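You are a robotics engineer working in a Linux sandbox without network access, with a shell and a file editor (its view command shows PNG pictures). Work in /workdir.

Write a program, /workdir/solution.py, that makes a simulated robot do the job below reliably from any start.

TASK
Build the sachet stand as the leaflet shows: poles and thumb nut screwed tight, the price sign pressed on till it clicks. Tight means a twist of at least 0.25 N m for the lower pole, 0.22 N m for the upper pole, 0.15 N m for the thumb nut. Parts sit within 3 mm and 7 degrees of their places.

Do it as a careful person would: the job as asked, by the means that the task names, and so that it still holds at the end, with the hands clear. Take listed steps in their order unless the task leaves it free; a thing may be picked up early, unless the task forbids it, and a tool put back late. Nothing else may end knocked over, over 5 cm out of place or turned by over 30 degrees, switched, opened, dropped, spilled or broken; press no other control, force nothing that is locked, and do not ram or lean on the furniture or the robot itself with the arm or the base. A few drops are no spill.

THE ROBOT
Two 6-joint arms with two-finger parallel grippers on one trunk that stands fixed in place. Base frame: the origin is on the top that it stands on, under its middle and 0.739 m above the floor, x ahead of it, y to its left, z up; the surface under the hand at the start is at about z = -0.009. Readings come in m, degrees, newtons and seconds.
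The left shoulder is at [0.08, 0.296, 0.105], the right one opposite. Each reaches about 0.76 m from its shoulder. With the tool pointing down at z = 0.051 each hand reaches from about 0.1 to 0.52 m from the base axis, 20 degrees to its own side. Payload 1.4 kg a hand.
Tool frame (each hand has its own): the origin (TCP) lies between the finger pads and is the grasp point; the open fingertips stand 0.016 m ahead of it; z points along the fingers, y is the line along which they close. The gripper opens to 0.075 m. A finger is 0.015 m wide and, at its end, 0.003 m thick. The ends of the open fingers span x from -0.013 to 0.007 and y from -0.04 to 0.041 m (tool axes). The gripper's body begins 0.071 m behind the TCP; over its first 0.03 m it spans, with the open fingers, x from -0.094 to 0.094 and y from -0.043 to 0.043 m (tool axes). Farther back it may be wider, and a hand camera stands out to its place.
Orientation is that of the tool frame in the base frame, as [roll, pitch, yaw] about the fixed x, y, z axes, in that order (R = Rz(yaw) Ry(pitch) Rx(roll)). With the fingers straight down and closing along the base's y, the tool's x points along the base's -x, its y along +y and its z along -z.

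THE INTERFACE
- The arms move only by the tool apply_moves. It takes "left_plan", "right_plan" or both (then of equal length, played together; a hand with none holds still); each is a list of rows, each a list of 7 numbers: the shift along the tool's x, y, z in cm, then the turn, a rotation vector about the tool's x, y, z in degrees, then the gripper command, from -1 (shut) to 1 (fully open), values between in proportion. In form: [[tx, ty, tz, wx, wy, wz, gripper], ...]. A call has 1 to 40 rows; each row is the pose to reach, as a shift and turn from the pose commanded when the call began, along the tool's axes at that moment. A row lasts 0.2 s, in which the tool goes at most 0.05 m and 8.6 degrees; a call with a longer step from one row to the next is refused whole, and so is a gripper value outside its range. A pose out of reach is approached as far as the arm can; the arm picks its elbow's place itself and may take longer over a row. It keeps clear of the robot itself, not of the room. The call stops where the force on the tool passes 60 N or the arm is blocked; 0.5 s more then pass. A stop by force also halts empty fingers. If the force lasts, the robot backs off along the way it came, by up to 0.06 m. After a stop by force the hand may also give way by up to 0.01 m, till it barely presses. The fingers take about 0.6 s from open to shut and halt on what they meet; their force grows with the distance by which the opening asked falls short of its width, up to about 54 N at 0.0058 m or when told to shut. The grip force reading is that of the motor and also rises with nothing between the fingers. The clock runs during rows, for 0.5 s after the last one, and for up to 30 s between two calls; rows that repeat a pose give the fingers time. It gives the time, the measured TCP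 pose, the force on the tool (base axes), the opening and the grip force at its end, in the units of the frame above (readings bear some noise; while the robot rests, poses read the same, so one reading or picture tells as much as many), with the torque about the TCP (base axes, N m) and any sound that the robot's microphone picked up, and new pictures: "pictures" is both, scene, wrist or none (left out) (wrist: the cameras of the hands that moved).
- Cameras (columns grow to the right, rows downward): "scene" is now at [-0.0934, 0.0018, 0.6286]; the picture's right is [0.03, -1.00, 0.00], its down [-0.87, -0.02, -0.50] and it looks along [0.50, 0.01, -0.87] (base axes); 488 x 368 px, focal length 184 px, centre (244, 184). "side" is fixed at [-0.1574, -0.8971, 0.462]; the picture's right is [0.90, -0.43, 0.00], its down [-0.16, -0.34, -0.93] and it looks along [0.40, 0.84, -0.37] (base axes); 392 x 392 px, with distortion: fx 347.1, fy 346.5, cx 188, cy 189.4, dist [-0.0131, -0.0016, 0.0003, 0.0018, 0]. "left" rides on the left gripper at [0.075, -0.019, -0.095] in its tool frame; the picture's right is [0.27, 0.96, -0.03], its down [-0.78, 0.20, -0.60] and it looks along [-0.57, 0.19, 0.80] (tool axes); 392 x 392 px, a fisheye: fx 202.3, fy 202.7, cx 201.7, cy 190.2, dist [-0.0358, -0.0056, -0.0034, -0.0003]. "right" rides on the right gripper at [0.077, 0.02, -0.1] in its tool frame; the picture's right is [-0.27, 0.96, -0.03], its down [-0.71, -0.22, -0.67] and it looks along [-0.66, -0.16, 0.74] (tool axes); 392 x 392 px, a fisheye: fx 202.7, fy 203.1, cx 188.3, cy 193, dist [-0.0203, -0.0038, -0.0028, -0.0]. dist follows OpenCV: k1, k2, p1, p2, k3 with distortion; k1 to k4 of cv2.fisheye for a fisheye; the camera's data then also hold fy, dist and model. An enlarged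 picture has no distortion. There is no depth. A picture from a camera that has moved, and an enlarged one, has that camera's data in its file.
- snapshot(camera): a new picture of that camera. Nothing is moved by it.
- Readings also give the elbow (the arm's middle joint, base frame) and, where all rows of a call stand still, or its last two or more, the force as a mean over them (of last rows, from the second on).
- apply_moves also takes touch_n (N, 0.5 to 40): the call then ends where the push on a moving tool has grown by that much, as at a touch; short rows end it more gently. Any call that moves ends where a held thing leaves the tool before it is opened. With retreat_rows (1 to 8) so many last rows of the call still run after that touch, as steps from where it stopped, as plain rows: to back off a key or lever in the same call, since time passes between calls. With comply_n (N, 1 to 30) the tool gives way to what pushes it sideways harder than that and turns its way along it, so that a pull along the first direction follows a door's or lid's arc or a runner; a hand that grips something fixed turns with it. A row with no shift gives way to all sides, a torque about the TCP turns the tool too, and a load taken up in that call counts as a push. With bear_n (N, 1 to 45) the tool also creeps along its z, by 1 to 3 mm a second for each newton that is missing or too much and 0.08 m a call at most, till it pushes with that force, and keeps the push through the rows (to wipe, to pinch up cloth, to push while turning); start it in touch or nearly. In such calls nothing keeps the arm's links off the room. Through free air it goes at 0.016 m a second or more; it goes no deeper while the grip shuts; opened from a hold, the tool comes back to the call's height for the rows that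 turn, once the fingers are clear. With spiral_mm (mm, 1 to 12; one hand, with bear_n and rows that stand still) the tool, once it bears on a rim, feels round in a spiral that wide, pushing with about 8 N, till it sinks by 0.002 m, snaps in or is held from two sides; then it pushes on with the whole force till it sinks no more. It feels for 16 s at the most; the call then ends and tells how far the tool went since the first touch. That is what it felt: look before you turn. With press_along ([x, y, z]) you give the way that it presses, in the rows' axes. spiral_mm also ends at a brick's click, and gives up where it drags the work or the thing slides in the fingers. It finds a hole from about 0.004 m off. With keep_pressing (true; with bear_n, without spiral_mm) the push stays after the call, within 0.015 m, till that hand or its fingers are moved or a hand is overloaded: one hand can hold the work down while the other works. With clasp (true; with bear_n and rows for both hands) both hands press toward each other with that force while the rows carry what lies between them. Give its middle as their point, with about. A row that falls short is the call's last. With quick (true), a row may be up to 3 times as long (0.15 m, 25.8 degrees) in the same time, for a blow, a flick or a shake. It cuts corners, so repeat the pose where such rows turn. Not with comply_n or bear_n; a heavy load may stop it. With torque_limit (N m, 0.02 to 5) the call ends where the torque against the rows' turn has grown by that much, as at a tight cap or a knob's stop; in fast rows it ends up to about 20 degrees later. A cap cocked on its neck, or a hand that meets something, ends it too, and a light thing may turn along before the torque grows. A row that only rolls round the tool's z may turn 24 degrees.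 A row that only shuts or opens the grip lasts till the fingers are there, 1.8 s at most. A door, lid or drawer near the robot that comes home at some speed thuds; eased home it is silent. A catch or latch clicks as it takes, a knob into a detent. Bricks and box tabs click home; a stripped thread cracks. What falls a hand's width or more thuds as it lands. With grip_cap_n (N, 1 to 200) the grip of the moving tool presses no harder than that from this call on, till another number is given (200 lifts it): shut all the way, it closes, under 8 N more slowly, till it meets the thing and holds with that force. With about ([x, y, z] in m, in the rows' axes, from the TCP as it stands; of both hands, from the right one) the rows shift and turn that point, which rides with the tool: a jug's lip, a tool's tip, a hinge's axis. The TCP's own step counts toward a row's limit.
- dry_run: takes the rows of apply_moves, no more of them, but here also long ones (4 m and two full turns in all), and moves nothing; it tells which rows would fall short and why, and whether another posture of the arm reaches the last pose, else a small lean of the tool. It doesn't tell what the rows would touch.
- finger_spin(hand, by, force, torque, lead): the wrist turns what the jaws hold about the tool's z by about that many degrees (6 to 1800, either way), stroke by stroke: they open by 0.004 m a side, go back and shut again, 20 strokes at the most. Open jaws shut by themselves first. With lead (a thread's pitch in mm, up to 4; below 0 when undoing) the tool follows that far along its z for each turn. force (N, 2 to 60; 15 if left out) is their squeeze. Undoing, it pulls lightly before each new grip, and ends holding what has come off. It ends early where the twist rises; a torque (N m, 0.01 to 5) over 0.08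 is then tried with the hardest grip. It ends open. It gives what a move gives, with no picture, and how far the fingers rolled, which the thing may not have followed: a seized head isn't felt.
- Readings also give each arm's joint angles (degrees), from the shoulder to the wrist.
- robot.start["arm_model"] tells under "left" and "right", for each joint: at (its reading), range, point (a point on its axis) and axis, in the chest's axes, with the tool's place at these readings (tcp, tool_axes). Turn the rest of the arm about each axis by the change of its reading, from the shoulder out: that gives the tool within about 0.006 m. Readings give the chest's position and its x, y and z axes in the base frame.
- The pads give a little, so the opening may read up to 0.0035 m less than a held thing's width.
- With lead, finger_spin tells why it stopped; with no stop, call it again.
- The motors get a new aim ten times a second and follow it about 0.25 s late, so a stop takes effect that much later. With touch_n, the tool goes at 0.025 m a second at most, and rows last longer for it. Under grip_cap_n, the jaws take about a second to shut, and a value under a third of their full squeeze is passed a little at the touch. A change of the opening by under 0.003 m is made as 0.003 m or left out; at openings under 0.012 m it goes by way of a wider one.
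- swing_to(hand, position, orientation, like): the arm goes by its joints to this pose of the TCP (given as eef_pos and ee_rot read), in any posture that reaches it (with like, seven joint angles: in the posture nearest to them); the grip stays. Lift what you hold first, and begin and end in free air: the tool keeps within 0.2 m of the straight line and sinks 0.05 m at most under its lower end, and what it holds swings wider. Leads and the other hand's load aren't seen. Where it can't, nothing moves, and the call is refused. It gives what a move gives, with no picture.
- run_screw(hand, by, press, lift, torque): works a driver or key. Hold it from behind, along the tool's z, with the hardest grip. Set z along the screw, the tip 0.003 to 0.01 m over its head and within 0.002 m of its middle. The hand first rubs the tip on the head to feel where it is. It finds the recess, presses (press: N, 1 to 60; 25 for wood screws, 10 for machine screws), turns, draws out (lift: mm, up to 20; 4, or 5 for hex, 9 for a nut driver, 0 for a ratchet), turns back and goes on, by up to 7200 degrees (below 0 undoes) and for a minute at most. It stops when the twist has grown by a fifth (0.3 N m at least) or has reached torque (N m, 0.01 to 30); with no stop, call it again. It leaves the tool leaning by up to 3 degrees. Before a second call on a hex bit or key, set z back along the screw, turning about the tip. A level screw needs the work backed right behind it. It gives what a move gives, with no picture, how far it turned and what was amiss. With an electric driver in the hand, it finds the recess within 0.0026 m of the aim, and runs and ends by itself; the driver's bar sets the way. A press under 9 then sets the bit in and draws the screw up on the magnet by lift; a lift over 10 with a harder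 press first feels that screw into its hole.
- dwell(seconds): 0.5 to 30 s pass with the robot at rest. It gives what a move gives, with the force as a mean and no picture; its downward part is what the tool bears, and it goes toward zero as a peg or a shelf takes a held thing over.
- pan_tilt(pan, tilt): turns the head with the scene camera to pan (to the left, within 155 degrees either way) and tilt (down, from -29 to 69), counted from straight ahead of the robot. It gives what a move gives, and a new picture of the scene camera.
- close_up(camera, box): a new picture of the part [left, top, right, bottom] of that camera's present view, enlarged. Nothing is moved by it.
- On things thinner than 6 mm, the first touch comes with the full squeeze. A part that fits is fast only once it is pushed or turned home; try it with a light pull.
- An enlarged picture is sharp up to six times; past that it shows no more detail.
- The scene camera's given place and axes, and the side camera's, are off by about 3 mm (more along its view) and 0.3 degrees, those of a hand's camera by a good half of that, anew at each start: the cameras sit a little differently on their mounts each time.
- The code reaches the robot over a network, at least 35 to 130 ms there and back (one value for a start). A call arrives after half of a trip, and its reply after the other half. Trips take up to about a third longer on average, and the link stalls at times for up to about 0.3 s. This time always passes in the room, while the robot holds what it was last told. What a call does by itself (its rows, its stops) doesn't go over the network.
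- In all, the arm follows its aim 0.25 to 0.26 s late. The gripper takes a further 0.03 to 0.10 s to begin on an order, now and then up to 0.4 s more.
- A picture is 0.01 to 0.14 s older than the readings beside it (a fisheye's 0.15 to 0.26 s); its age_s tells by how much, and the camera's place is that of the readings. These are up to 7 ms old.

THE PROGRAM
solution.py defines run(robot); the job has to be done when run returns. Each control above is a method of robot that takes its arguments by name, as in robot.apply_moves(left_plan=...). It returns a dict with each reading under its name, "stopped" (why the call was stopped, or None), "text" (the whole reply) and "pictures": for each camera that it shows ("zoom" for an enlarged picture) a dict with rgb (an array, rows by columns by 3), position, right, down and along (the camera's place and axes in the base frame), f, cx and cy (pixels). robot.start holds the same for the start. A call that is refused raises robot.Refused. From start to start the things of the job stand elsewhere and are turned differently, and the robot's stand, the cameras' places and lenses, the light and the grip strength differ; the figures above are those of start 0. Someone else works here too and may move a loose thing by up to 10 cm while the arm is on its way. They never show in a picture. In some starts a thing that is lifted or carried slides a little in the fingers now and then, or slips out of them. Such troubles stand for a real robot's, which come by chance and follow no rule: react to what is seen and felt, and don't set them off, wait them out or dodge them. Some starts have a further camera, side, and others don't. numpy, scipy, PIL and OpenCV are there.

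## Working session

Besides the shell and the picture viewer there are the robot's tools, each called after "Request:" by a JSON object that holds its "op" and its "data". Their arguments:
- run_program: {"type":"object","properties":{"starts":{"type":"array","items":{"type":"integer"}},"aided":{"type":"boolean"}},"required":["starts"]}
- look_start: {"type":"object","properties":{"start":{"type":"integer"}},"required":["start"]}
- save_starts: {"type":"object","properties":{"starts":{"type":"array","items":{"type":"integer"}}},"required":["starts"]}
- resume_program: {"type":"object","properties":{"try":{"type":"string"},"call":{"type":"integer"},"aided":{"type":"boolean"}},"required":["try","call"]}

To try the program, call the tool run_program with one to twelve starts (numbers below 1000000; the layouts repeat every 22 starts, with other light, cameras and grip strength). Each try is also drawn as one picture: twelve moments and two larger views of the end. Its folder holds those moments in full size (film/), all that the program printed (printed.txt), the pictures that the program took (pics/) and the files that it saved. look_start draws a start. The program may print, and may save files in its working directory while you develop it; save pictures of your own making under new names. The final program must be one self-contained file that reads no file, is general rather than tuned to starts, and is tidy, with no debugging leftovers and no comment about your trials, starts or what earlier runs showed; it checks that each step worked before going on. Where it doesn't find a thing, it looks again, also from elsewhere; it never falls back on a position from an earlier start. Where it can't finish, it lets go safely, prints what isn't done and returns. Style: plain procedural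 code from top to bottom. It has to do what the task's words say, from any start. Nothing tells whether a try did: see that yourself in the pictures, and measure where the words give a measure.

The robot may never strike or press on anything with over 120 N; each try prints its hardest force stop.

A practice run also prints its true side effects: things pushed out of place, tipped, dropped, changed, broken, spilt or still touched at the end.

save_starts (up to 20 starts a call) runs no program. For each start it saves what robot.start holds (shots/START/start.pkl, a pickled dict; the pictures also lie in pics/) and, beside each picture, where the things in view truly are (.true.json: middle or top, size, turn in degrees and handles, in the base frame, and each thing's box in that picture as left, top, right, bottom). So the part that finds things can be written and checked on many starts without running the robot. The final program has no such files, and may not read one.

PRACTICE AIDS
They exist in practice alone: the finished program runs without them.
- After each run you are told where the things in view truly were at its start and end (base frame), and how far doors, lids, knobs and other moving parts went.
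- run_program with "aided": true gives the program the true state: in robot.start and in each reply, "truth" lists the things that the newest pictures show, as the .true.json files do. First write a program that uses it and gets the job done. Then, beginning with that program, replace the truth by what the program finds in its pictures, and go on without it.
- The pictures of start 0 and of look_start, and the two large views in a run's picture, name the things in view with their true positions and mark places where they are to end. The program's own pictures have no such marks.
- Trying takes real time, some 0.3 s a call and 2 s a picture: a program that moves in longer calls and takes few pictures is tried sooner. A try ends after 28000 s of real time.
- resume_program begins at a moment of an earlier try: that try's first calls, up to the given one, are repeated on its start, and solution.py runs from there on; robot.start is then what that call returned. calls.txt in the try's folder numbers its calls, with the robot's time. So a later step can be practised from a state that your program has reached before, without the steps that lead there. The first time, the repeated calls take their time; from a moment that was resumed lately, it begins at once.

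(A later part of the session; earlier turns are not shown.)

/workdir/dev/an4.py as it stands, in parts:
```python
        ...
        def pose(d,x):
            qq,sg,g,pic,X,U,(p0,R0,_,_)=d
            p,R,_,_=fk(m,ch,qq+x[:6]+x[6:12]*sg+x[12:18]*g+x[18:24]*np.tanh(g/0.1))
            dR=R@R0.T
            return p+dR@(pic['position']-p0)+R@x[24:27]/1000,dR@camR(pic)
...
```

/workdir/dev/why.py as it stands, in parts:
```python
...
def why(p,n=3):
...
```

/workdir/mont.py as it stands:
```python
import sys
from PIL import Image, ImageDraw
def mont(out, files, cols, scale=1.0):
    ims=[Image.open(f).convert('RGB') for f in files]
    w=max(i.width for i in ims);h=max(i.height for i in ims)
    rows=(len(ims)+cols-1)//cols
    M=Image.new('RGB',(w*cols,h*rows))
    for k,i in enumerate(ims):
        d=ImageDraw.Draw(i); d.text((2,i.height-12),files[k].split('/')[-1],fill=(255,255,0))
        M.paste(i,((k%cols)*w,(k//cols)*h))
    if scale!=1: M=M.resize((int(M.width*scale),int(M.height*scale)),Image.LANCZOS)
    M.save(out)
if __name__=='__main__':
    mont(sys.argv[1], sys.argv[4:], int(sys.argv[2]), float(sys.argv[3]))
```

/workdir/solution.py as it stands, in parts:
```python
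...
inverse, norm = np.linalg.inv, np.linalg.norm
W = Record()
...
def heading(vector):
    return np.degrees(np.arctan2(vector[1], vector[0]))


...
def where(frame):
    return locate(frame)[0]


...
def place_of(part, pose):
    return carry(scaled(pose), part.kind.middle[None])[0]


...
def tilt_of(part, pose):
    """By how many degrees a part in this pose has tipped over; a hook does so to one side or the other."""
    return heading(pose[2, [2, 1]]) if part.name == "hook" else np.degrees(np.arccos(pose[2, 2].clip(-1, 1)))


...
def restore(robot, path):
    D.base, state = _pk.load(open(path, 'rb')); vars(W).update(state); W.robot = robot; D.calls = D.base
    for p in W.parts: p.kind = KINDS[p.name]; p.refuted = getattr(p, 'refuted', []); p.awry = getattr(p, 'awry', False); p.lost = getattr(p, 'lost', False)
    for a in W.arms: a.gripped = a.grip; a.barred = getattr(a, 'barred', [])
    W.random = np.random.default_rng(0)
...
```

View /workdir/tmp/a.png

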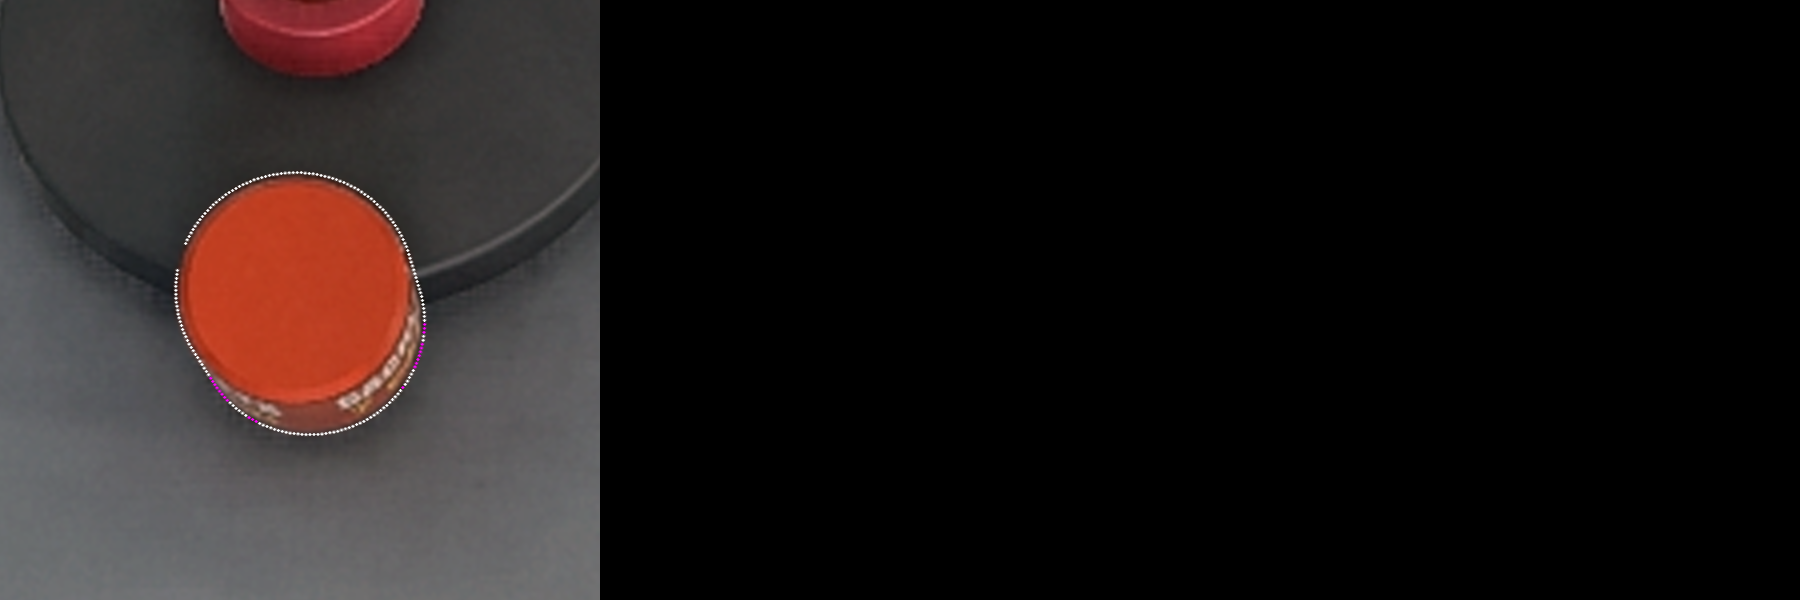

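```bash
cd /workdir && shopt -s nullglob; python mont.py tmp/a.png 4 1 runs/020_start30/fit_0099* runs/020_start30/fit_0101* runs/020_start30/fit_0119* runs/020_start30/fit_0121* runs/020_start31/fit_0135* runs/020_start31/fit_0137*  runs/020_start27/fit_024[13]* runs/020_start27/fit_027[02]* runs/020_start27/fit_0299* runs/020_start25/fit_0239* runs/020_start31/fit_0276*
```

```text
(no output)
```

View /workdir/tmp/a.png

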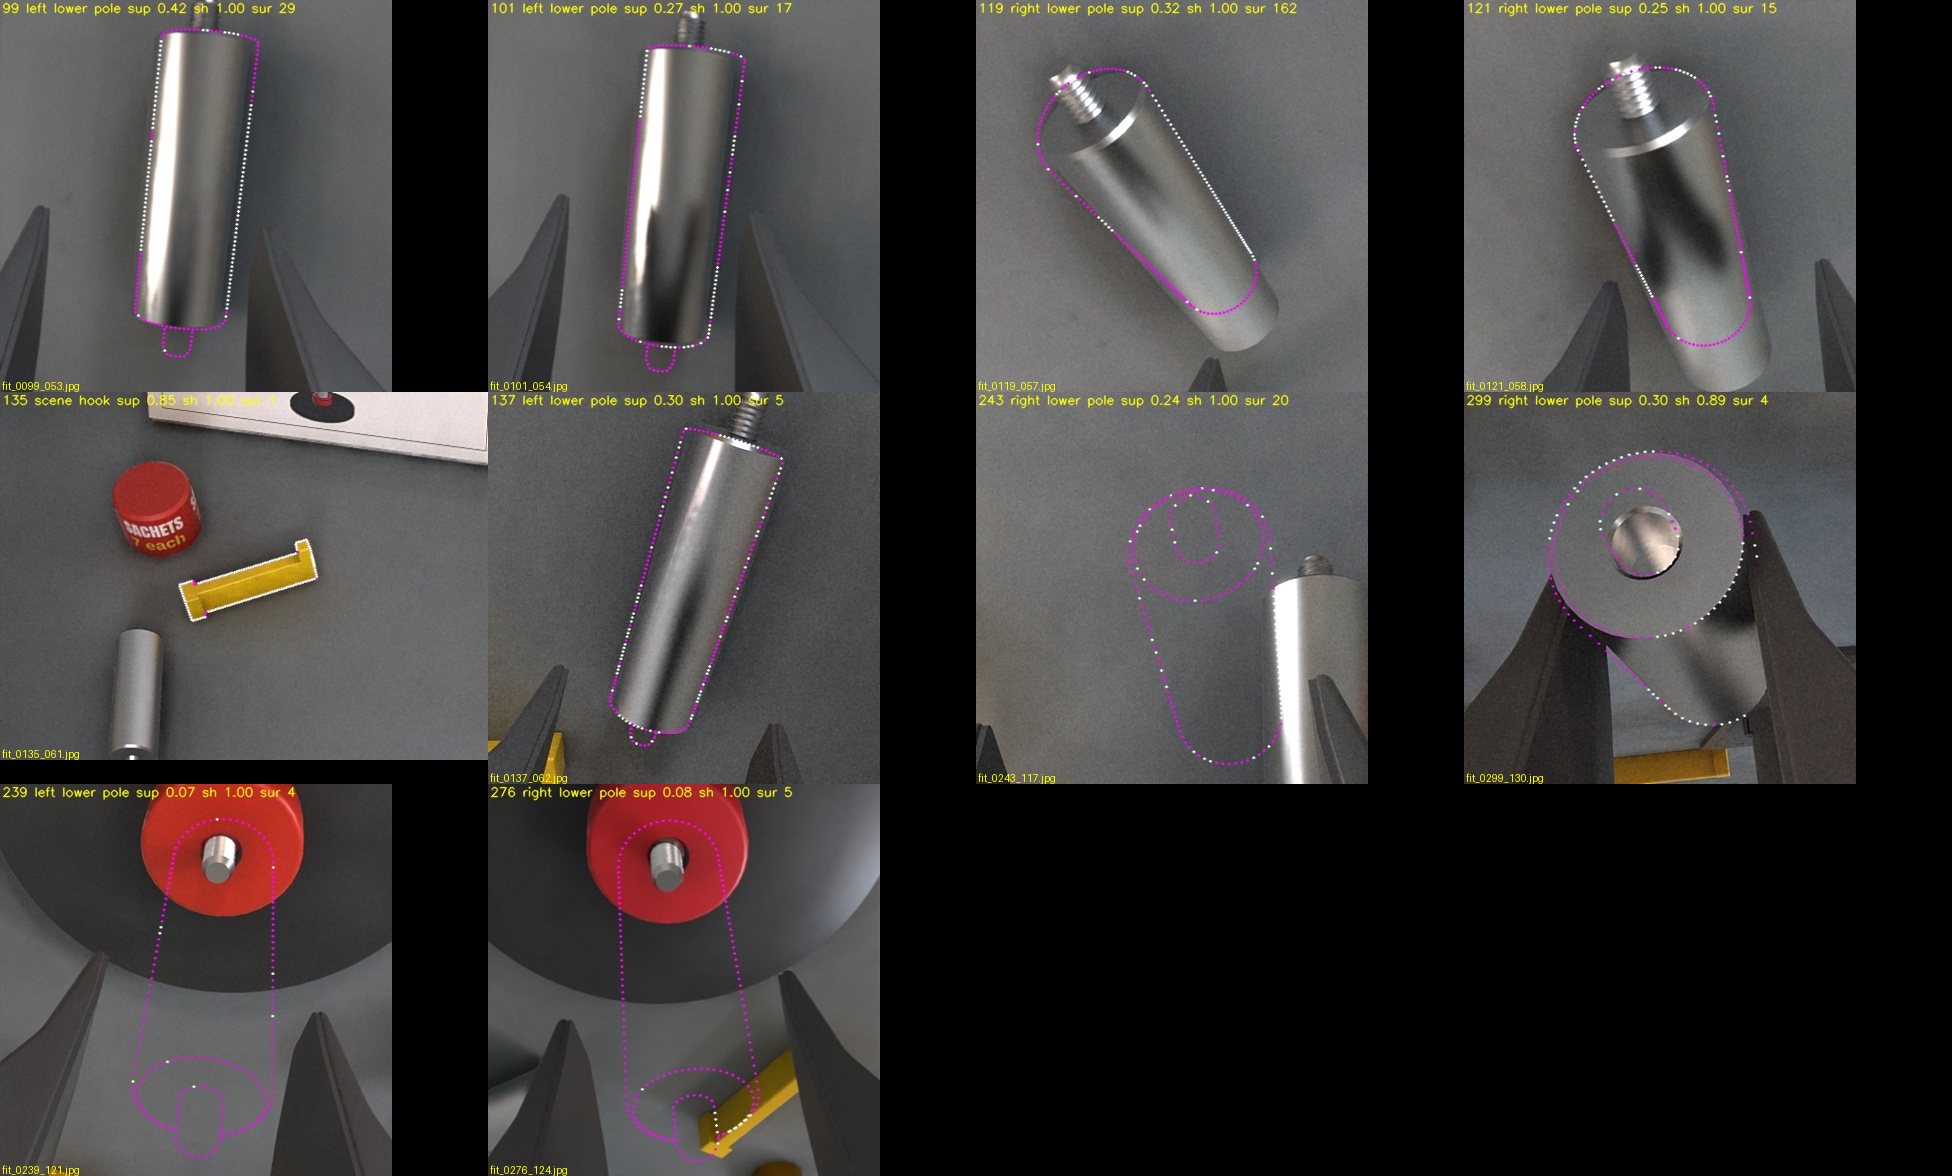

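```bash
cd /workdir && ./dv 020_start33 90 153 'PLAN|STEP|DRY|stopped|OPTION.*True|fit (left|right) lower|TRUTH' 150 | uniq | head -24;  echo; ./dv 020_start27 100 354 'PLAN|STEP|DRY|stopped|OPTION.*True|TRUTH|heard' 130 | uniq | head -40; ./dv 020_start33 50 60 'LEAF|WALL'
```

```text
[96] STEP collar True
[96] PLAN lower pole 4.4 left -.5 [.32 .3 -.01 1.]
[100] fit left lower pole sup .41 sh 1.00 sur 75 mm [4.3 -6.5 3.9] deg [-.3 .4 .1]
[101] TRUTH lower pole [.44,.081,.007] yaw 96.0 tilt 90 [-.006,.02]
[111] OPTION lower pole .62 [.47 .12 .01] -86 [-1. 0. 0.] False True
[111] PLAN upper pole 5.0 left -.82 [.2 -.12 -.01 1.]
[133] PLAN hook 5.0 left -1.0 [.3 .31 -.01 1.]
[152] PLAN lower pole none
[152] STEP lower pole False
[152] PLAN lower pole none
[152] STEP lower pole False
[152] PLAN lower pole none
[152] STEP lower pole False
[152] PLAN lower pole none
[152] STEP lower pole False
[152] PLAN lower pole none
[152] STEP lower pole False
[152] PLAN lower pole none
[152] STEP lower pole False

[149] OPTION hook .84 [.09 .43 0.] 14 [0. 0. 1.] False True
[158] PLAN collar 5.0 left -.98 False
[194] STEP collar True
[194] PLAN lower pole 2.6 right .17 [.31 -.02 .01 0.]
[220] PLAN lower pole 4.4 right -.57 [.15 .06 -.01 1.]
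[240] mv r 2} t 317.1 [.1562,.0574,.0679] F [-.4,-.4,.7] M [-.04,-.01,.01] w .031 .1 heard: thud
[244] TRUTH lower pole [.181,.069,.01] yaw -141.0 tilt 90 [-.007,.027]
[254] OPTION lower pole .64 [.21 .04 .02] 129 [-1. 0. 0.] True True
[254] PLAN lower pole 3.4 left -.5 [.15 .11 -0. 1.]
[256] DRY left hand would fall short: row 6 (row 6: the arm would meet the robot's body; short by .014 m and 1.0 degrees; no clear
[256] PLAN lower pole 3.4 right .17 [.13 -.08 .01 0.]
[272] mv r 18} t 358.5 [.1774,-.0074,.0609] F [.8,1.9,-.6] M [-.01,.04,.02] w .0 45.1 stopped in row 9 (right hand): the held thin
[273] TRUTH lower pole [.171,.018,.01] yaw -164.0 tilt 90 [-.005,.026]
[283] OPTION lower pole .79 [.16 .05 .01] -74 [-1. 0. 0.] False True
[283] PLAN lower pole 4.4 right -.57 [.17 .1 -0. 1.]
[311] TRUTH lower pole [.189,.039,.01] yaw 44.0 tilt 90 [-.009,.028]
[321] OPTION lower pole .58 [.57 .39 .01] 86 [-1. 0. 0.] False True
[321] PLAN hook 5.0 left -.94 [.14 .09 -0. 1.]
[327] TRUTH hub cover [.294,.0,.001] yaw 177.0 tilt 0 [-.003,.005]
[337] OPTION cover .79 [.3 0. 0.] -11 [0. 0. 1.] True True
[337] PLAN hook 5.0 left -.94 [.15 .13 -0. 1.]
[353] mv l 7} t 444.0 [.4962,.4074,.0523] F [-.5,.0,-1.5] M [.03,-.01,.01] w .0 39.9 stopped in row 7 (left hand): the held thing 
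[353] PLAN lower pole none
[353] STEP lower pole False
[353] PLAN lower pole none
[353] STEP lower pole False
[353] PLAN lower pole none
[353] STEP lower pole False
[353] PLAN lower pole none
[353] STEP lower pole False
[353] PLAN lower pole none
[353] STEP lower pole False
[353] PLAN lower pole none
[353] STEP lower pole False
[58] WALL .8034330550814249 [.48 .52] 89.49999999999997
[58] LEAFLET 1.0000000186264515 [.5 .05] 2.2999999999999723
[58] LEAFLET 1.000000018626452 [.51 -.74] .19999999999997442
```

```bash
cd /workdir && ./dv 020_start28 343 438 'PLAN|STEP|DRY|stopped|OPTION.*True|TRUTH|heard' 130 | uniq | head; ./dv 020_start28 346 354 . 130; ./dv 020_start28 424 431 . 130; echo; ./dv 020_start25 594 603 . 130; echo;  ./dv 020_start24 455 497 . 130 | grep -v -E "MARK|fit scene|False False" | head -40
```

```text
[349] STEP upper pole True
[349] PLAN hub 2.8 right -.26 [.36 -.27 .01 .91]
[350] DRY right hand would fall short: row 6 (row 6: the arm would meet the robot's body; short by .004 m and 1.0 degrees; no clea
[350] PLAN hub 2.6 right -.5 [.32 -.3 .01 .91]
[355] TRUTH slotted hub [.168,-.355,.003] yaw 28.0 tilt 0 [-.009,.015]
[365] OPTION hub -.23 [.3 .39 .04] 179 [-0. 0. -1.] True False
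[375] OPTION hub .46 [.15 -.33 .04] 110 [-.97 .08 -.22] True False
[377] OPTION hub .63 [.16 -.37 .04] -102 [-.61 .09 -.78] True True
[385] PLAN hub 3.4 right .77 [.31 -.24 .03 -.21]
[387] DRY right hand would fall short: row 6 (row 6: the arm would meet the robot's body; short by .024 m and 14.0 degrees; no cle
[346] fit right lower pole sup .48 sh .57 sur 4 mm [1. -1.4 -.7] deg [-1.4 -11.4 2.6]
[347] fit right upper pole sup .77 sh .67 sur 5 mm [1.1 .7 -.8] deg [-.4 -5.3 .6]
[348] fit scene lower pole sup .55 sh .59 sur 7 mm [1.7 1.6 -.6] deg [.8 -3.8 -7.]
[349] fit scene upper pole sup .74 sh .64 sur 4 mm [1.5 -0. -0.] deg [-.2 .9 1.7]
[349] HEIGHT upper pole True .5524429930311925
[349] STEP upper pole True
[349] PLAN hub 2.8 right -.26 [.36 -.27 .01 .91]
[350] DRY right hand would fall short: row 6 (row 6: the arm would meet the robot's body; short by .004 m and 1.0 degrees; no clea
[350] PLAN hub 2.6 right -.5 [.32 -.3 .01 .91]
[353] mv r 21} t 616.6 [.1679,-.3637,.0861] F [.8,.5,.4] M [.05,.05,-.02] w .0747 .0
[354] fit right hub sup .06 sh 1.00 sur 20 mm [.6 -6.1 1.5] deg [.6 -1.7 5.9]
[424] fit scene cover sup .75 sh .34 sur 2 mm [.6 -1.2 .2] deg [2.2 .5 -.4]
[425] mv l 4} t 689.2 [.4065,.1448,.0178] F [-.4,.0,1.0] M [.0,.04,-.03] w .0591 59.7
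[426] mv l 5} t 690.8 [.409,.1453,.0142] F [-1.0,.8,3.5] M [-.04,-.01,-.03] w .0591 59.6
[427] mv l 2} t 691.8 [.409,.1445,.0148] F [-.4,.6,.9] M [.0,-.02,-.05] w .0591 59.6
[428] mv l 2} t 692.8 [.409,.1446,.0149] F [-.2,-.8,1.3] M [.03,-.03,.02] w .0663 .0
[429] mv l 2} t 693.8 [.409,.1447,.0148] F [.6,-1.0,.6] M [-.03,.0,.04] w .075 .0
[430] mv l 9} t 696.2 [.4098,.1447,.0681] F [-.8,-.3,-1.4] M [.04,.0,.01] w .075 .0
[431] fit left cover sup .60 sh 1.00 sur 1 mm [-.5 -.4 -0.] deg [-.1 -.8 .3]
[431] PLAN hub none
[431] STEP hub False
[431] PLAN hub 2.3 right .64 [.4 -.26 .02 0.]

[594] mv l 33} t 992.8 [.3833,-.155,.0574] F [2.1,-3.0,.3] M [.03,.01,.03] w .0426 57.4
[595] fit left sign sup .77 sh .81 sur 0 mm [-0. -.1 .4] deg [-.4 -.2 -.1]
[596] fit scene sign sup .94 sh .28 sur 9 mm [2.6 2. .8] deg [.1 .9 -.1]
[597] mv l 4} t 994.6 [.3849,-.1511,.0322] F [.0,.0,1.2] M [.03,.02,.01] w .0426 56.9
[598] mv l 4} t 996.0 [.3868,-.1532,.0289] F [-.4,-.4,.5] M [.05,.03,-.02] w .0426 57.2
[599] mv l 2} t 997.1 [.3852,-.1542,.0296] F [.7,.6,.5] M [.03,-.05,-.02] w .0426 57.1
[600] mv l 2} t 998.3 [.3853,-.1541,.0296] F [.0,-.2,-.2] M [.01,.02,-.01] w .0486 .0
[601] mv l 2} t 999.6 [.3856,-.1539,.0296] F [-.3,1.2,.3] M [-.03,.01,-.03] w .0626 .0
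[602] mv l 9} t 1002.0 [.386,-.154,.0808] F [-.3,.5,-1.6] M [-.05,-.01,-.04] w .0626 .2
[603] fit left sign sup .76 sh 1.00 sur 2 mm [-.4 -.2 -.3] deg [-.5 1.2 -.5]
[603] PLAN hook none
[603] STEP 1 False
[603] PLAN hook 2.4 left -.97 [.17 .1 -0. 1.]

[455] fit left upper pole sup .61 sh .46 sur 3 mm [1.4 -.5 .2] deg [.6 -10.6 2.6]
[456] fit left hub sup .68 sh .63 sur 2 mm [-.3 -.3 .9] deg [-.3 -.7 .1]
[458] fit left hook sup .80 sh .79 sur 6 mm [.3 .1 .9] deg [-2.4 -.1 .2]
[459] HOOK end [.02 -.17 .19 -.45 1.89 .09]
[459] STEP 1 True
[459] PLAN hook 4.4 left -.97 [.16 0. -.01 1.]
[463] mv l 22} t 834.0 [.2388,.2319,.0618] F [-.9,.0,.9] M [.0,.04,.04] w .0253 .0
[464] fit left hook sup .80 sh 1.00 sur 3 mm [-.3 -1.6 -.5] deg [-.1 0. .1]
[465] mv l 6} t 836.0 [.2378,.2335,.0311] F [-.7,-.1,1.0] M [.01,.01,-.03] w .0253 .1
[466] fit left hook sup .78 sh 1.00 sur 4 mm [-0. -1. -.7] deg [0. -0. -0.]
[467] mv l 6} t 837.9 [.2368,.2349,.0115] F [.0,-.9,.6] M [-.03,.06,.0] w .0253 .0
[468] mv l 2} t 839.0 [.2371,.235,.0111] F [-.8,-1.1,1.0] M [.0,.01,-.04] w .0122 54.5
[469] mv l 2} t 840.3 [.237,.2352,.0108] F [.1,.3,.4] M [.01,.02,-.02] w .0251 .0
[470] mv l 7} t 842.3 [.2396,.2343,.0474] F [-1.1,-.9,-.4] M [-.04,.0,.0] w .0251 .0
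[471] TRUTH hook arm [.354,.425,.004] yaw -123.0 tilt 0 [-.009,.018]
[471] TRUTH hook arm [.456,.203,.004] yaw -83.0 tilt 0 [-.009,.018]
[471] TRUTH hook arm [.322,.068,.19] yaw 157.0 tilt 2 [.175,.204]
[471] TRUTH hook arm [.088,.146,.004] yaw -147.0 tilt 0 [-.009,.018]
[471] TRUTH hook arm [.481,.333,.004] yaw 88.0 tilt 0 [-.009,.018]
[471] TRUTH hook arm [.234,.256,.004] yaw 121.0 tilt 0 [-.009,.018]
[471] SEARCH hook
[472] mv l 16} t 846.1 [.388,.2151,.3425] F [-.7,-.6,-2.3] M [.0,-.06,-.02] w .0251 .0
[473] mv r 6} t 848.1 [.3833,-.3004,.3353] F [-1.3,.0,-3.3] M [.04,.02,-.01] w .075 .0
[481] OPTION hook .84 [.25 .22 0.] 120 [0. 0. 1.] False True
[481] PLAN hook 4.4 left -.97 [.17 0. -.01 1.]
[482] mv r 5} t 854.4 [.2663,-.3457,.3084] F [-.2,1.2,.3] M [-.01,-.07,-.05] w .075 .1
[487] mv l 18} t 859.0 [.2395,.2345,.0624] F [.8,1.3,.2] M [-.02,.01,.05] w .0251 .0
[488] fit left hook sup .77 sh .92 sur 3 mm [-.5 -.8 -1.2] deg [-.5 -.4 -.2]
[489] mv l 6} t 860.9 [.2379,.234,.0311] F [.2,-.3,.9] M [-.02,.05,.02] w .0251 .0
[490] fit left hook sup .76 sh .98 sur 1 mm [-.2 -.1 -.6] deg [-.5 -.4 -.1]
[491] mv l 5} t 862.6 [.2361,.2341,.0114] F [1.1,.1,1.5] M [.0,.03,.0] w .0251 .1
[492] mv l 2} t 863.8 [.2394,.2334,.0115] F [-2.1,1.4,-.2] M [-.01,.01,-.04] w .0251 .1
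[493] mv l 2} t 864.8 [.2372,.2328,.0114] F [.1,-.2,1.0] M [-.03,-.06,.01] w .0251 .1
[494] mv l 2} t 866.0 [.2372,.233,.0114] F [.8,.3,2.0] M [-.02,-.01,.02] w .012 55.0
[495] mv l 2} t 867.2 [.2347,.2343,.011] F [-.4,.9,.4] M [.0,.0,.01] w .026 .0
[496] mv l 7} t 869.2 [.2359,.2342,.0461] F [-.2,.3,-.2] M [-.03,-.06,.01] w .026 .0
[497] TRUTH hook arm [.354,.425,.004] yaw -123.0 tilt 0 [-.009,.018]
[497] TRUTH hook arm [.456,.203,.004] yaw -83.0 tilt 0 [-.009,.018]
[497] TRUTH hook arm [.322,.068,.19] yaw 157.0 tilt 2 [.175,.204]
[497] TRUTH hook arm [.088,.146,.004] yaw -147.0 tilt 0 [-.009,.018]
```

```bash
cd /workdir && shopt -s nullglob; python mont.py tmp/a.png 4 0.9 runs/020_start28/fit_0354* runs/020_start28/fit_0377*{0,5}.jpg runs/020_start27/fit_034[89]* runs/020_start27/fit_0350* runs/020_start27/fit_0271* runs/020_start27/fit_0236* | head; ./dv 020_start27 346 353 . 200;  ./dv 020_start27 266 272 . 130; ./dv 020_start26 572 581 . 200 | grep -v TRUTH; cat dev/why.py
```

```text
[346] fit left hook sup .81 sh 1.00 sur 0 mm [.1 -.4 .2] deg [.2 -0. -0.]
[347] mv l 6} t 436.8 [.4967,.4087,.0367] F [1.7,-.5,2.0] M [.05,.03,.0] w .0264 .1
[348] fit left hook sup .74 sh 1.00 sur 1 mm [.2 -.1 0.] deg [.2 -0. -.1]
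[349] mv l 6} t 438.8 [.4978,.409,.0175] F [-.1,-.6,1.4] M [.02,.03,.0] w .0264 .1
[350] mv l 2} t 439.8 [.4983,.4087,.0166] F [-1.3,.1,-.4] M [.06,.06,.03] w .0264 .1
[351] mv l 2} t 440.8 [.4978,.4087,.0145] F [-3.0,-1.1,.4] M [-.01,.03,.01] w .0264 .0
[352] mv l 2} t 442.2 [.4981,.4086,.0146] F [-1.4,-1.2,1.2] M [.04,.06,-.02] w .0066 58.6
[353] mv l 7} t 444.0 [.4962,.4074,.0523] F [-.5,.0,-1.5] M [.03,-.01,.01] w .0 39.9 stopped in row 7 (left hand): the held thing left the tool; the commanded pose is now the measured one
[353] PLAN lower pole none
[353] STEP lower pole False
[353] PLAN lower pole none
[353] STEP lower pole False
[353] PLAN lower pole none
[353] STEP lower pole False
[353] PLAN lower pole none
[353] STEP lower pole False
[353] PLAN lower pole none
[353] STEP lower pole False
[353] PLAN lower pole none
[353] STEP lower pole False
[266] mv r 6} t 350.4 [.1909,.0606,.0259] F [-.1,.0,1.5] M [-.06,-.03,-.03] w .0449 .0
[267] mv r 2} t 351.4 [.1917,.0635,.0256] F [-1.1,-3.7,-.5] M [-.01,-.02,-.02] w .0449 .1
[268] mv r 2} t 352.5 [.1904,.0608,.0245] F [.9,-.2,1.3] M [.0,-.04,.01] w .0449 .0
[269] mv r 2} t 353.9 [.1906,.0607,.0245] F [1.1,1.6,2.2] M [.01,-.01,.01] w .0257 59.0
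[270] mv r 7} t 356.0 [.1904,.0603,.0536] F [-.1,.0,-3.3] M [.0,-.04,.0] w .0257 58.5
[271] fit right lower pole sup .83 sh .64 sur 2 mm [-.6 -1.6 1.6] deg [-1.9 .8 0.]
[272] mv r 18} t 358.5 [.1774,-.0074,.0609] F [.8,1.9,-.6] M [-.01,.04,.02] w .0 45.1 stopped in row 9 (right hand): the held thin
[572] fit left hook sup .82 sh .61 sur 1 mm [-.2 .5 -.6] deg [-.6 -.2 0.]
[573] fit scene hook sup .88 sh .38 sur 1 mm [-.6 .5 .1] deg [.1 -.4 .2]
[574] mv l 5} t 940.7 [.1536,.08,.0242] F [.9,-.6,.7] M [.04,.01,.02] w .0062 56.8
[575] mv l 5} t 942.5 [.1546,.08,.0192] F [.8,.3,3.0] M [.12,-.01,-.04] w .0062 57.1
[576] mv l 2} t 943.5 [.1547,.0801,.0195] F [.0,-.2,1.8] M [.07,-.02,.02] w .0062 57.3
[577] mv l 2} t 944.7 [.1547,.0807,.0198] F [.0,.0,-.4] M [.02,-.02,.0] w .0122 .0
[578] mv l 2} t 945.9 [.1546,.0806,.0198] F [.0,.9,.3] M [.01,.02,.0] w .0252 .0
[579] mv l 9} t 948.3 [.1548,.0802,.0697] F [1.0,-.3,-.6] M [-.04,.0,.01] w .0252 .0
[580] fit left hook sup .50 sh .84 sur 91 mm [-6.7 7.6 6.6] deg [.2 -1.3 -.4]
[581] SEARCH hook
import sys; sys.path.insert(0,'dev')
from sim import *
def why(p,n=3):
    gs=grasps_of(p); tools=where(p)@gs; lev=(np.abs(tools[:,2,1])<.3)&(tools[:,2,2]<-.35)
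    for arm in W.arms:
        rows=[]; B=obstacles(arm,[p],True)
        for T in tools[lev]:
            q=joints_for(arm.base.pose,np.array([T,standoff(p,where(p),T,.05),up(.035)@T])); m=joint_margin(q-W.x[arm.offset]).min()
            if m>0:
                c=np.array(clearance(arm,q,B,span(p),False)).min(1)*1e3; k=np.argmin([clearance(arm,q,[b],span(p),False)[0].min() for b in B])
                rows.append((min(c[0],c[2]+12),'  %s m %.0f room/floor/own %s q %s by %s %s'%(arm.name,m,c.round(0),q[0].round(0),B[k][0][:3,3].round(2),(B[k][1].half*1e3).round(0))))
        for r in sorted(rows)[::-1][:n]: print(' '.join(r[1].replace('.  ',' ').split()))
if __name__=='__main__':
  for s in map(int,sys.argv[2:]):
    play(s,float(sys.argv[1])); print([l[1:4] for l in LOG if l[0]=='PLAN'][-3:])
    for p in W.parts:
        if p.parent is W.table and (p.name==S.step or p.name=='hook' and type(S.step)==int): why(p,2)
```

View /workdir/tmp/a.png

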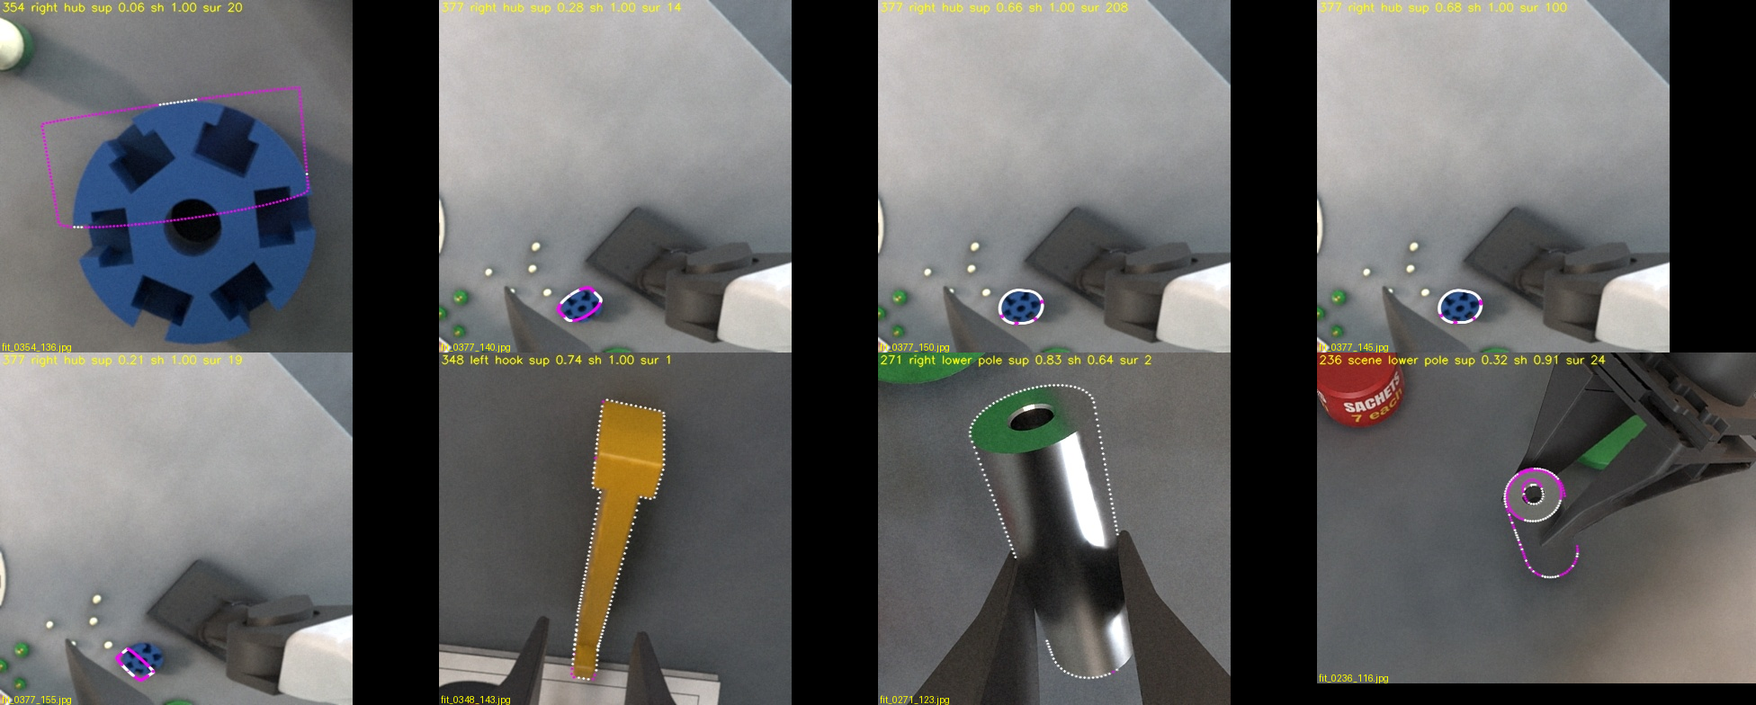

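```bash
cd /workdir && ./dv 020_start28 11 85 'OPTION hub' 130; ./dv 020_start26 355 645 'PLAN|STEP|stopped|heard|OPTION.*True$' 150 | uniq | head -20; cat > dev/why2.py <<'E'
import sys; sys.path.insert(0,'dev')
exec(open('solution.py').read())
exec(open('dev/why.py').read().split("from sim import *")[1].split("if __name__")[0])
dbg=print
restore(None,sys.argv[1])
for a in W.arms: a.barred=[]
xy=np.array(sys.argv[2:4],float); p=min([p for p in W.parts if p.found],key=lambda p:norm(place_of(p,where(p))[:2]-xy))
print(p.name,where(p)[:3,3].round(3),heading(where(p)[:,0]),tilt_of(p,where(p)),[a.base.pose[:3,3].round(3).tolist() for a in W.arms]); why(p)
E
python dev/why2.py runs/020_start25/ck_0603.pkl .127 .279;  python dev/why2.py runs/020_start26/ck_0644.pkl .508 .199; python dev/why2.py runs/020_start33/ck_0152.pkl .44 .081
```

```text
[11] OPTION hub .14 [.56 -.16 .03] 122 [-1. 0. 0.] False False
[11] OPTION hub .12 [.33 .31 .03] 170 [-1. 0. 0.] False False
[11] OPTION hub .12 [.53 -.15 .03] 133 [-1. 0. 0.] False False
[11] OPTION hub .11 [.41 -.42 .03] -178 [-1. 0. 0.] False False
[11] OPTION hub .07 [.55 -.28 .03] 75 [-1. 0. 0.] False False
[11] OPTION hub .07 [.56 -.29 .03] 75 [-1. 0. 0.] False False
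[11] OPTION hub -.23 [.53 .05 .02] 173 [-0. 0. -1.] False False
[11] OPTION hub -.24 [.41 .18 .02] -178 [-0. 0. -1.] False False
[11] OPTION hub -.24 [.55 -.15 .02] -156 [-0. 0. -1.] False False
[11] OPTION hub -.25 [.45 .16 .02] -146 [-0. 0. -1.] False False
[11] OPTION hub -.25 [.45 .16 .02] -144 [-0. 0. -1.] False False
[11] OPTION hub -.25 [.41 -.42 .02] 160 [-0. 0. -1.] False False
[72] OPTION hub .13 [.54 -.15 .03] 149 [-1. 0. 0.] False False
[72] OPTION hub .13 [.54 -.15 .03] 163 [-1. 0. 0.] False False
[72] OPTION hub .05 [.62 -.31 .03] 73 [-1. 0. 0.] False False
[72] OPTION hub 0 [.16 -.35 .03] 90 [-1. 0. 0.] False False
[72] OPTION hub 0 [.16 -.34 .03] 30 [-1. 0. 0.] False False
[72] OPTION hub 0 [.2 -.35 .03] 150 [-1. 0. 0.] False False
[72] OPTION hub 0 [.17 -.34 0.] 0 [0. 0. 1.] False False
[72] OPTION hub -.24 [.53 .06 .02] 171 [-0. 0. -1.] False False
[72] OPTION hub -.24 [.53 .04 .02] -172 [-0. 0. -1.] False False
[72] OPTION hub -.24 [.45 .16 .02] -161 [-0. 0. -1.] False False
[72] OPTION hub -.25 [.5 .05 .02] 164 [-0. 0. -1.] False False
[72] OPTION hub -.25 [.51 -.14 .02] 175 [-0. 0. -1.] False False
[82] OPTION hub .38 [.15 -.34 .03] -48 [-1. 0. 0.] False False
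[82] OPTION hub .11 [.54 -.15 .03] 161 [-1. 0. 0.] False False
[82] OPTION hub .09 [.6 -.3 .03] 77 [-1. 0. 0.] False False
[82] OPTION hub 0 [.17 -.35 0.] 0 [0. 0. 1.] False False
[82] OPTION hub 0 [.19 -.36 .03] 150 [-1. 0. 0.] False False
[82] OPTION hub 0 [.18 -.37 .03] 120 [-1. 0. 0.] False False
[82] OPTION hub 0 [.16 -.34 .03] 30 [-1. 0. 0.] False False
[82] OPTION hub 0 [.17 -.38 .03] 150 [-1. 0. 0.] False False
[82] OPTION hub 0 [.16 -.35 .03] 90 [-1. 0. 0.] False False
[82] OPTION hub 0 [.17 -.35 .03] 120 [-1. 0. 0.] False False
[82] OPTION hub -.25 [.44 .16 .02] -139 [-0. 0. -1.] False False
[82] OPTION hub -.25 [.51 -.14 .02] 175 [-0. 0. -1.] False False
[84] OPTION hub .51 [.15 -.38 .03] 62 [-1. 0. 0.] False True
[371] STEP hub True
[371] PLAN hook 4.7 left -.87 [.25 .12 -0. 1.]
[398] PLAN hook 5.0 right -.81 False
[442] STEP 1 True
[442] PLAN hook 2.7 right -.81 False
[490] STEP 2 True
[490] PLAN hook 4.7 left -1.0 [.19 .2 -0. 1.]
[511] PLAN hook 4.8 right -.81 False
[559] STEP 3 True
[559] PLAN hook 4.9 left -1.0 [.17 .13 -0. 1.]
[601] OPTION hook .84 [.52 .16 .01] 63 [-.04 -1. 0.] False True
[601] PLAN sign 5.0 left -.77 [.27 -.02 -0. 1.]
[626] PLAN cover 5.0 left -.94 [.19 -.08 -0. 1.]
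[644] PLAN hook none
[644] STEP 4 False
[644] PLAN hook none
[644] STEP 4 False
[644] PLAN hook none
[644] STEP 4 False
[644] PLAN hook none
hook [ 0.12  0.24 -0.  ] 75.58626073920107 3.9966743543295825e-05 [[0.055, 0.291, -0.001], [0.055, -0.305, -0.001]]
left m 9 room/floor/own [21 4. -4.] q [ 40. -21. 151 62 -9 35.] by [ 0.06 0.3 -0 ] [ 38. 102 12.]
left m 7 room/floor/own [ 17 5. -10.] q [ 44 -6. 149 63. -15 28.] by [ 0.06 0.3 -0 ] [ 38. 102 12.]
left m 8 room/floor/own [ 4 4. -14.] q [-65. -24. 153 63 9. -38.] by [ 0.06 0.3 -0 ] [ 38. 102 12.]
right m 46 room/floor/own [-25 4 49.] q [83. 52. 59. 29. -4. -6.] by [ 0.06 0.29 -0 ] [48. 43. 38.]
right m 54 room/floor/own [-26 4 48.] q [83. 44. 74. 22. -4. -7.] by [ 0.06 0.29 -0 ] [48. 43. 38.]
right m 50 room/floor/own [-26 4 48.] q [83. 48. 68. 25. -4. -6.] by [ 0.06 0.29 -0 ] [48. 43. 38.]
hook [0.52 0.16 0.  ] 62.92951762862459 -90.00743037554824 [[0.07, 0.303, -0.004], [0.059, -0.298, -0.003]]
left m 7 room/floor/own [ 70 2. 145.] q [-16 44 66 65 22 78.] by [ 0.54 -0.1 -0 ] [ 76. 212. 160.]
left m 0 room/floor/own [ 68 4. 145.] q [ -17 46 64 71 -2. -100.] by [ 0.54 -0.1 -0 ] [ 76. 212. 160.]
left m 10 room/floor/own [ 54 2. 145.] q [-27 45 72 62 22. -91.] by [ 0.54 -0.1 -0 ] [ 76. 212. 160.]
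lower pole [0.47 0.12 0.01] 101.81466161420968 90.00129969268633 [[0.066, 0.301, -0.002], [0.049, -0.3, 0.001]]
left m 4 room/floor/own [ -7 1. 145.] q [-18 51 58 73. -34. -65.] by [ 0.45 0.07 -0.01] [44. 44. 10.]
left m 4 room/floor/own [ -7 1. 145.] q [-20 53 55 73. -34. -62.] by [ 0.45 0.07 -0.01] [44. 44. 10.]
left m 7 room/floor/own [-12 8. 145.] q [-17 36 84 57. -10. 111.] by [ 0.45 0.07 -0.01] [44. 44. 10.]
right m 13 room/floor/own [-12 4. 145.] q [35. 59. 44. 57. 29. 53.] by [ 0.45 0.07 -0.01] [44. 44. 10.]
right m 36 room/floor/own [-12 1. 145.] q [42. 51. 59. 39. 15. 51.] by [ 0.45 0.07 -0.01] [44. 44. 10.]
right m 39 room/floor/own [-12 1. 145.] q [41. 48. 66. 37. 15. 53.] by [ 0.45 0.07 -0.01] [44. 44. 10.]
```

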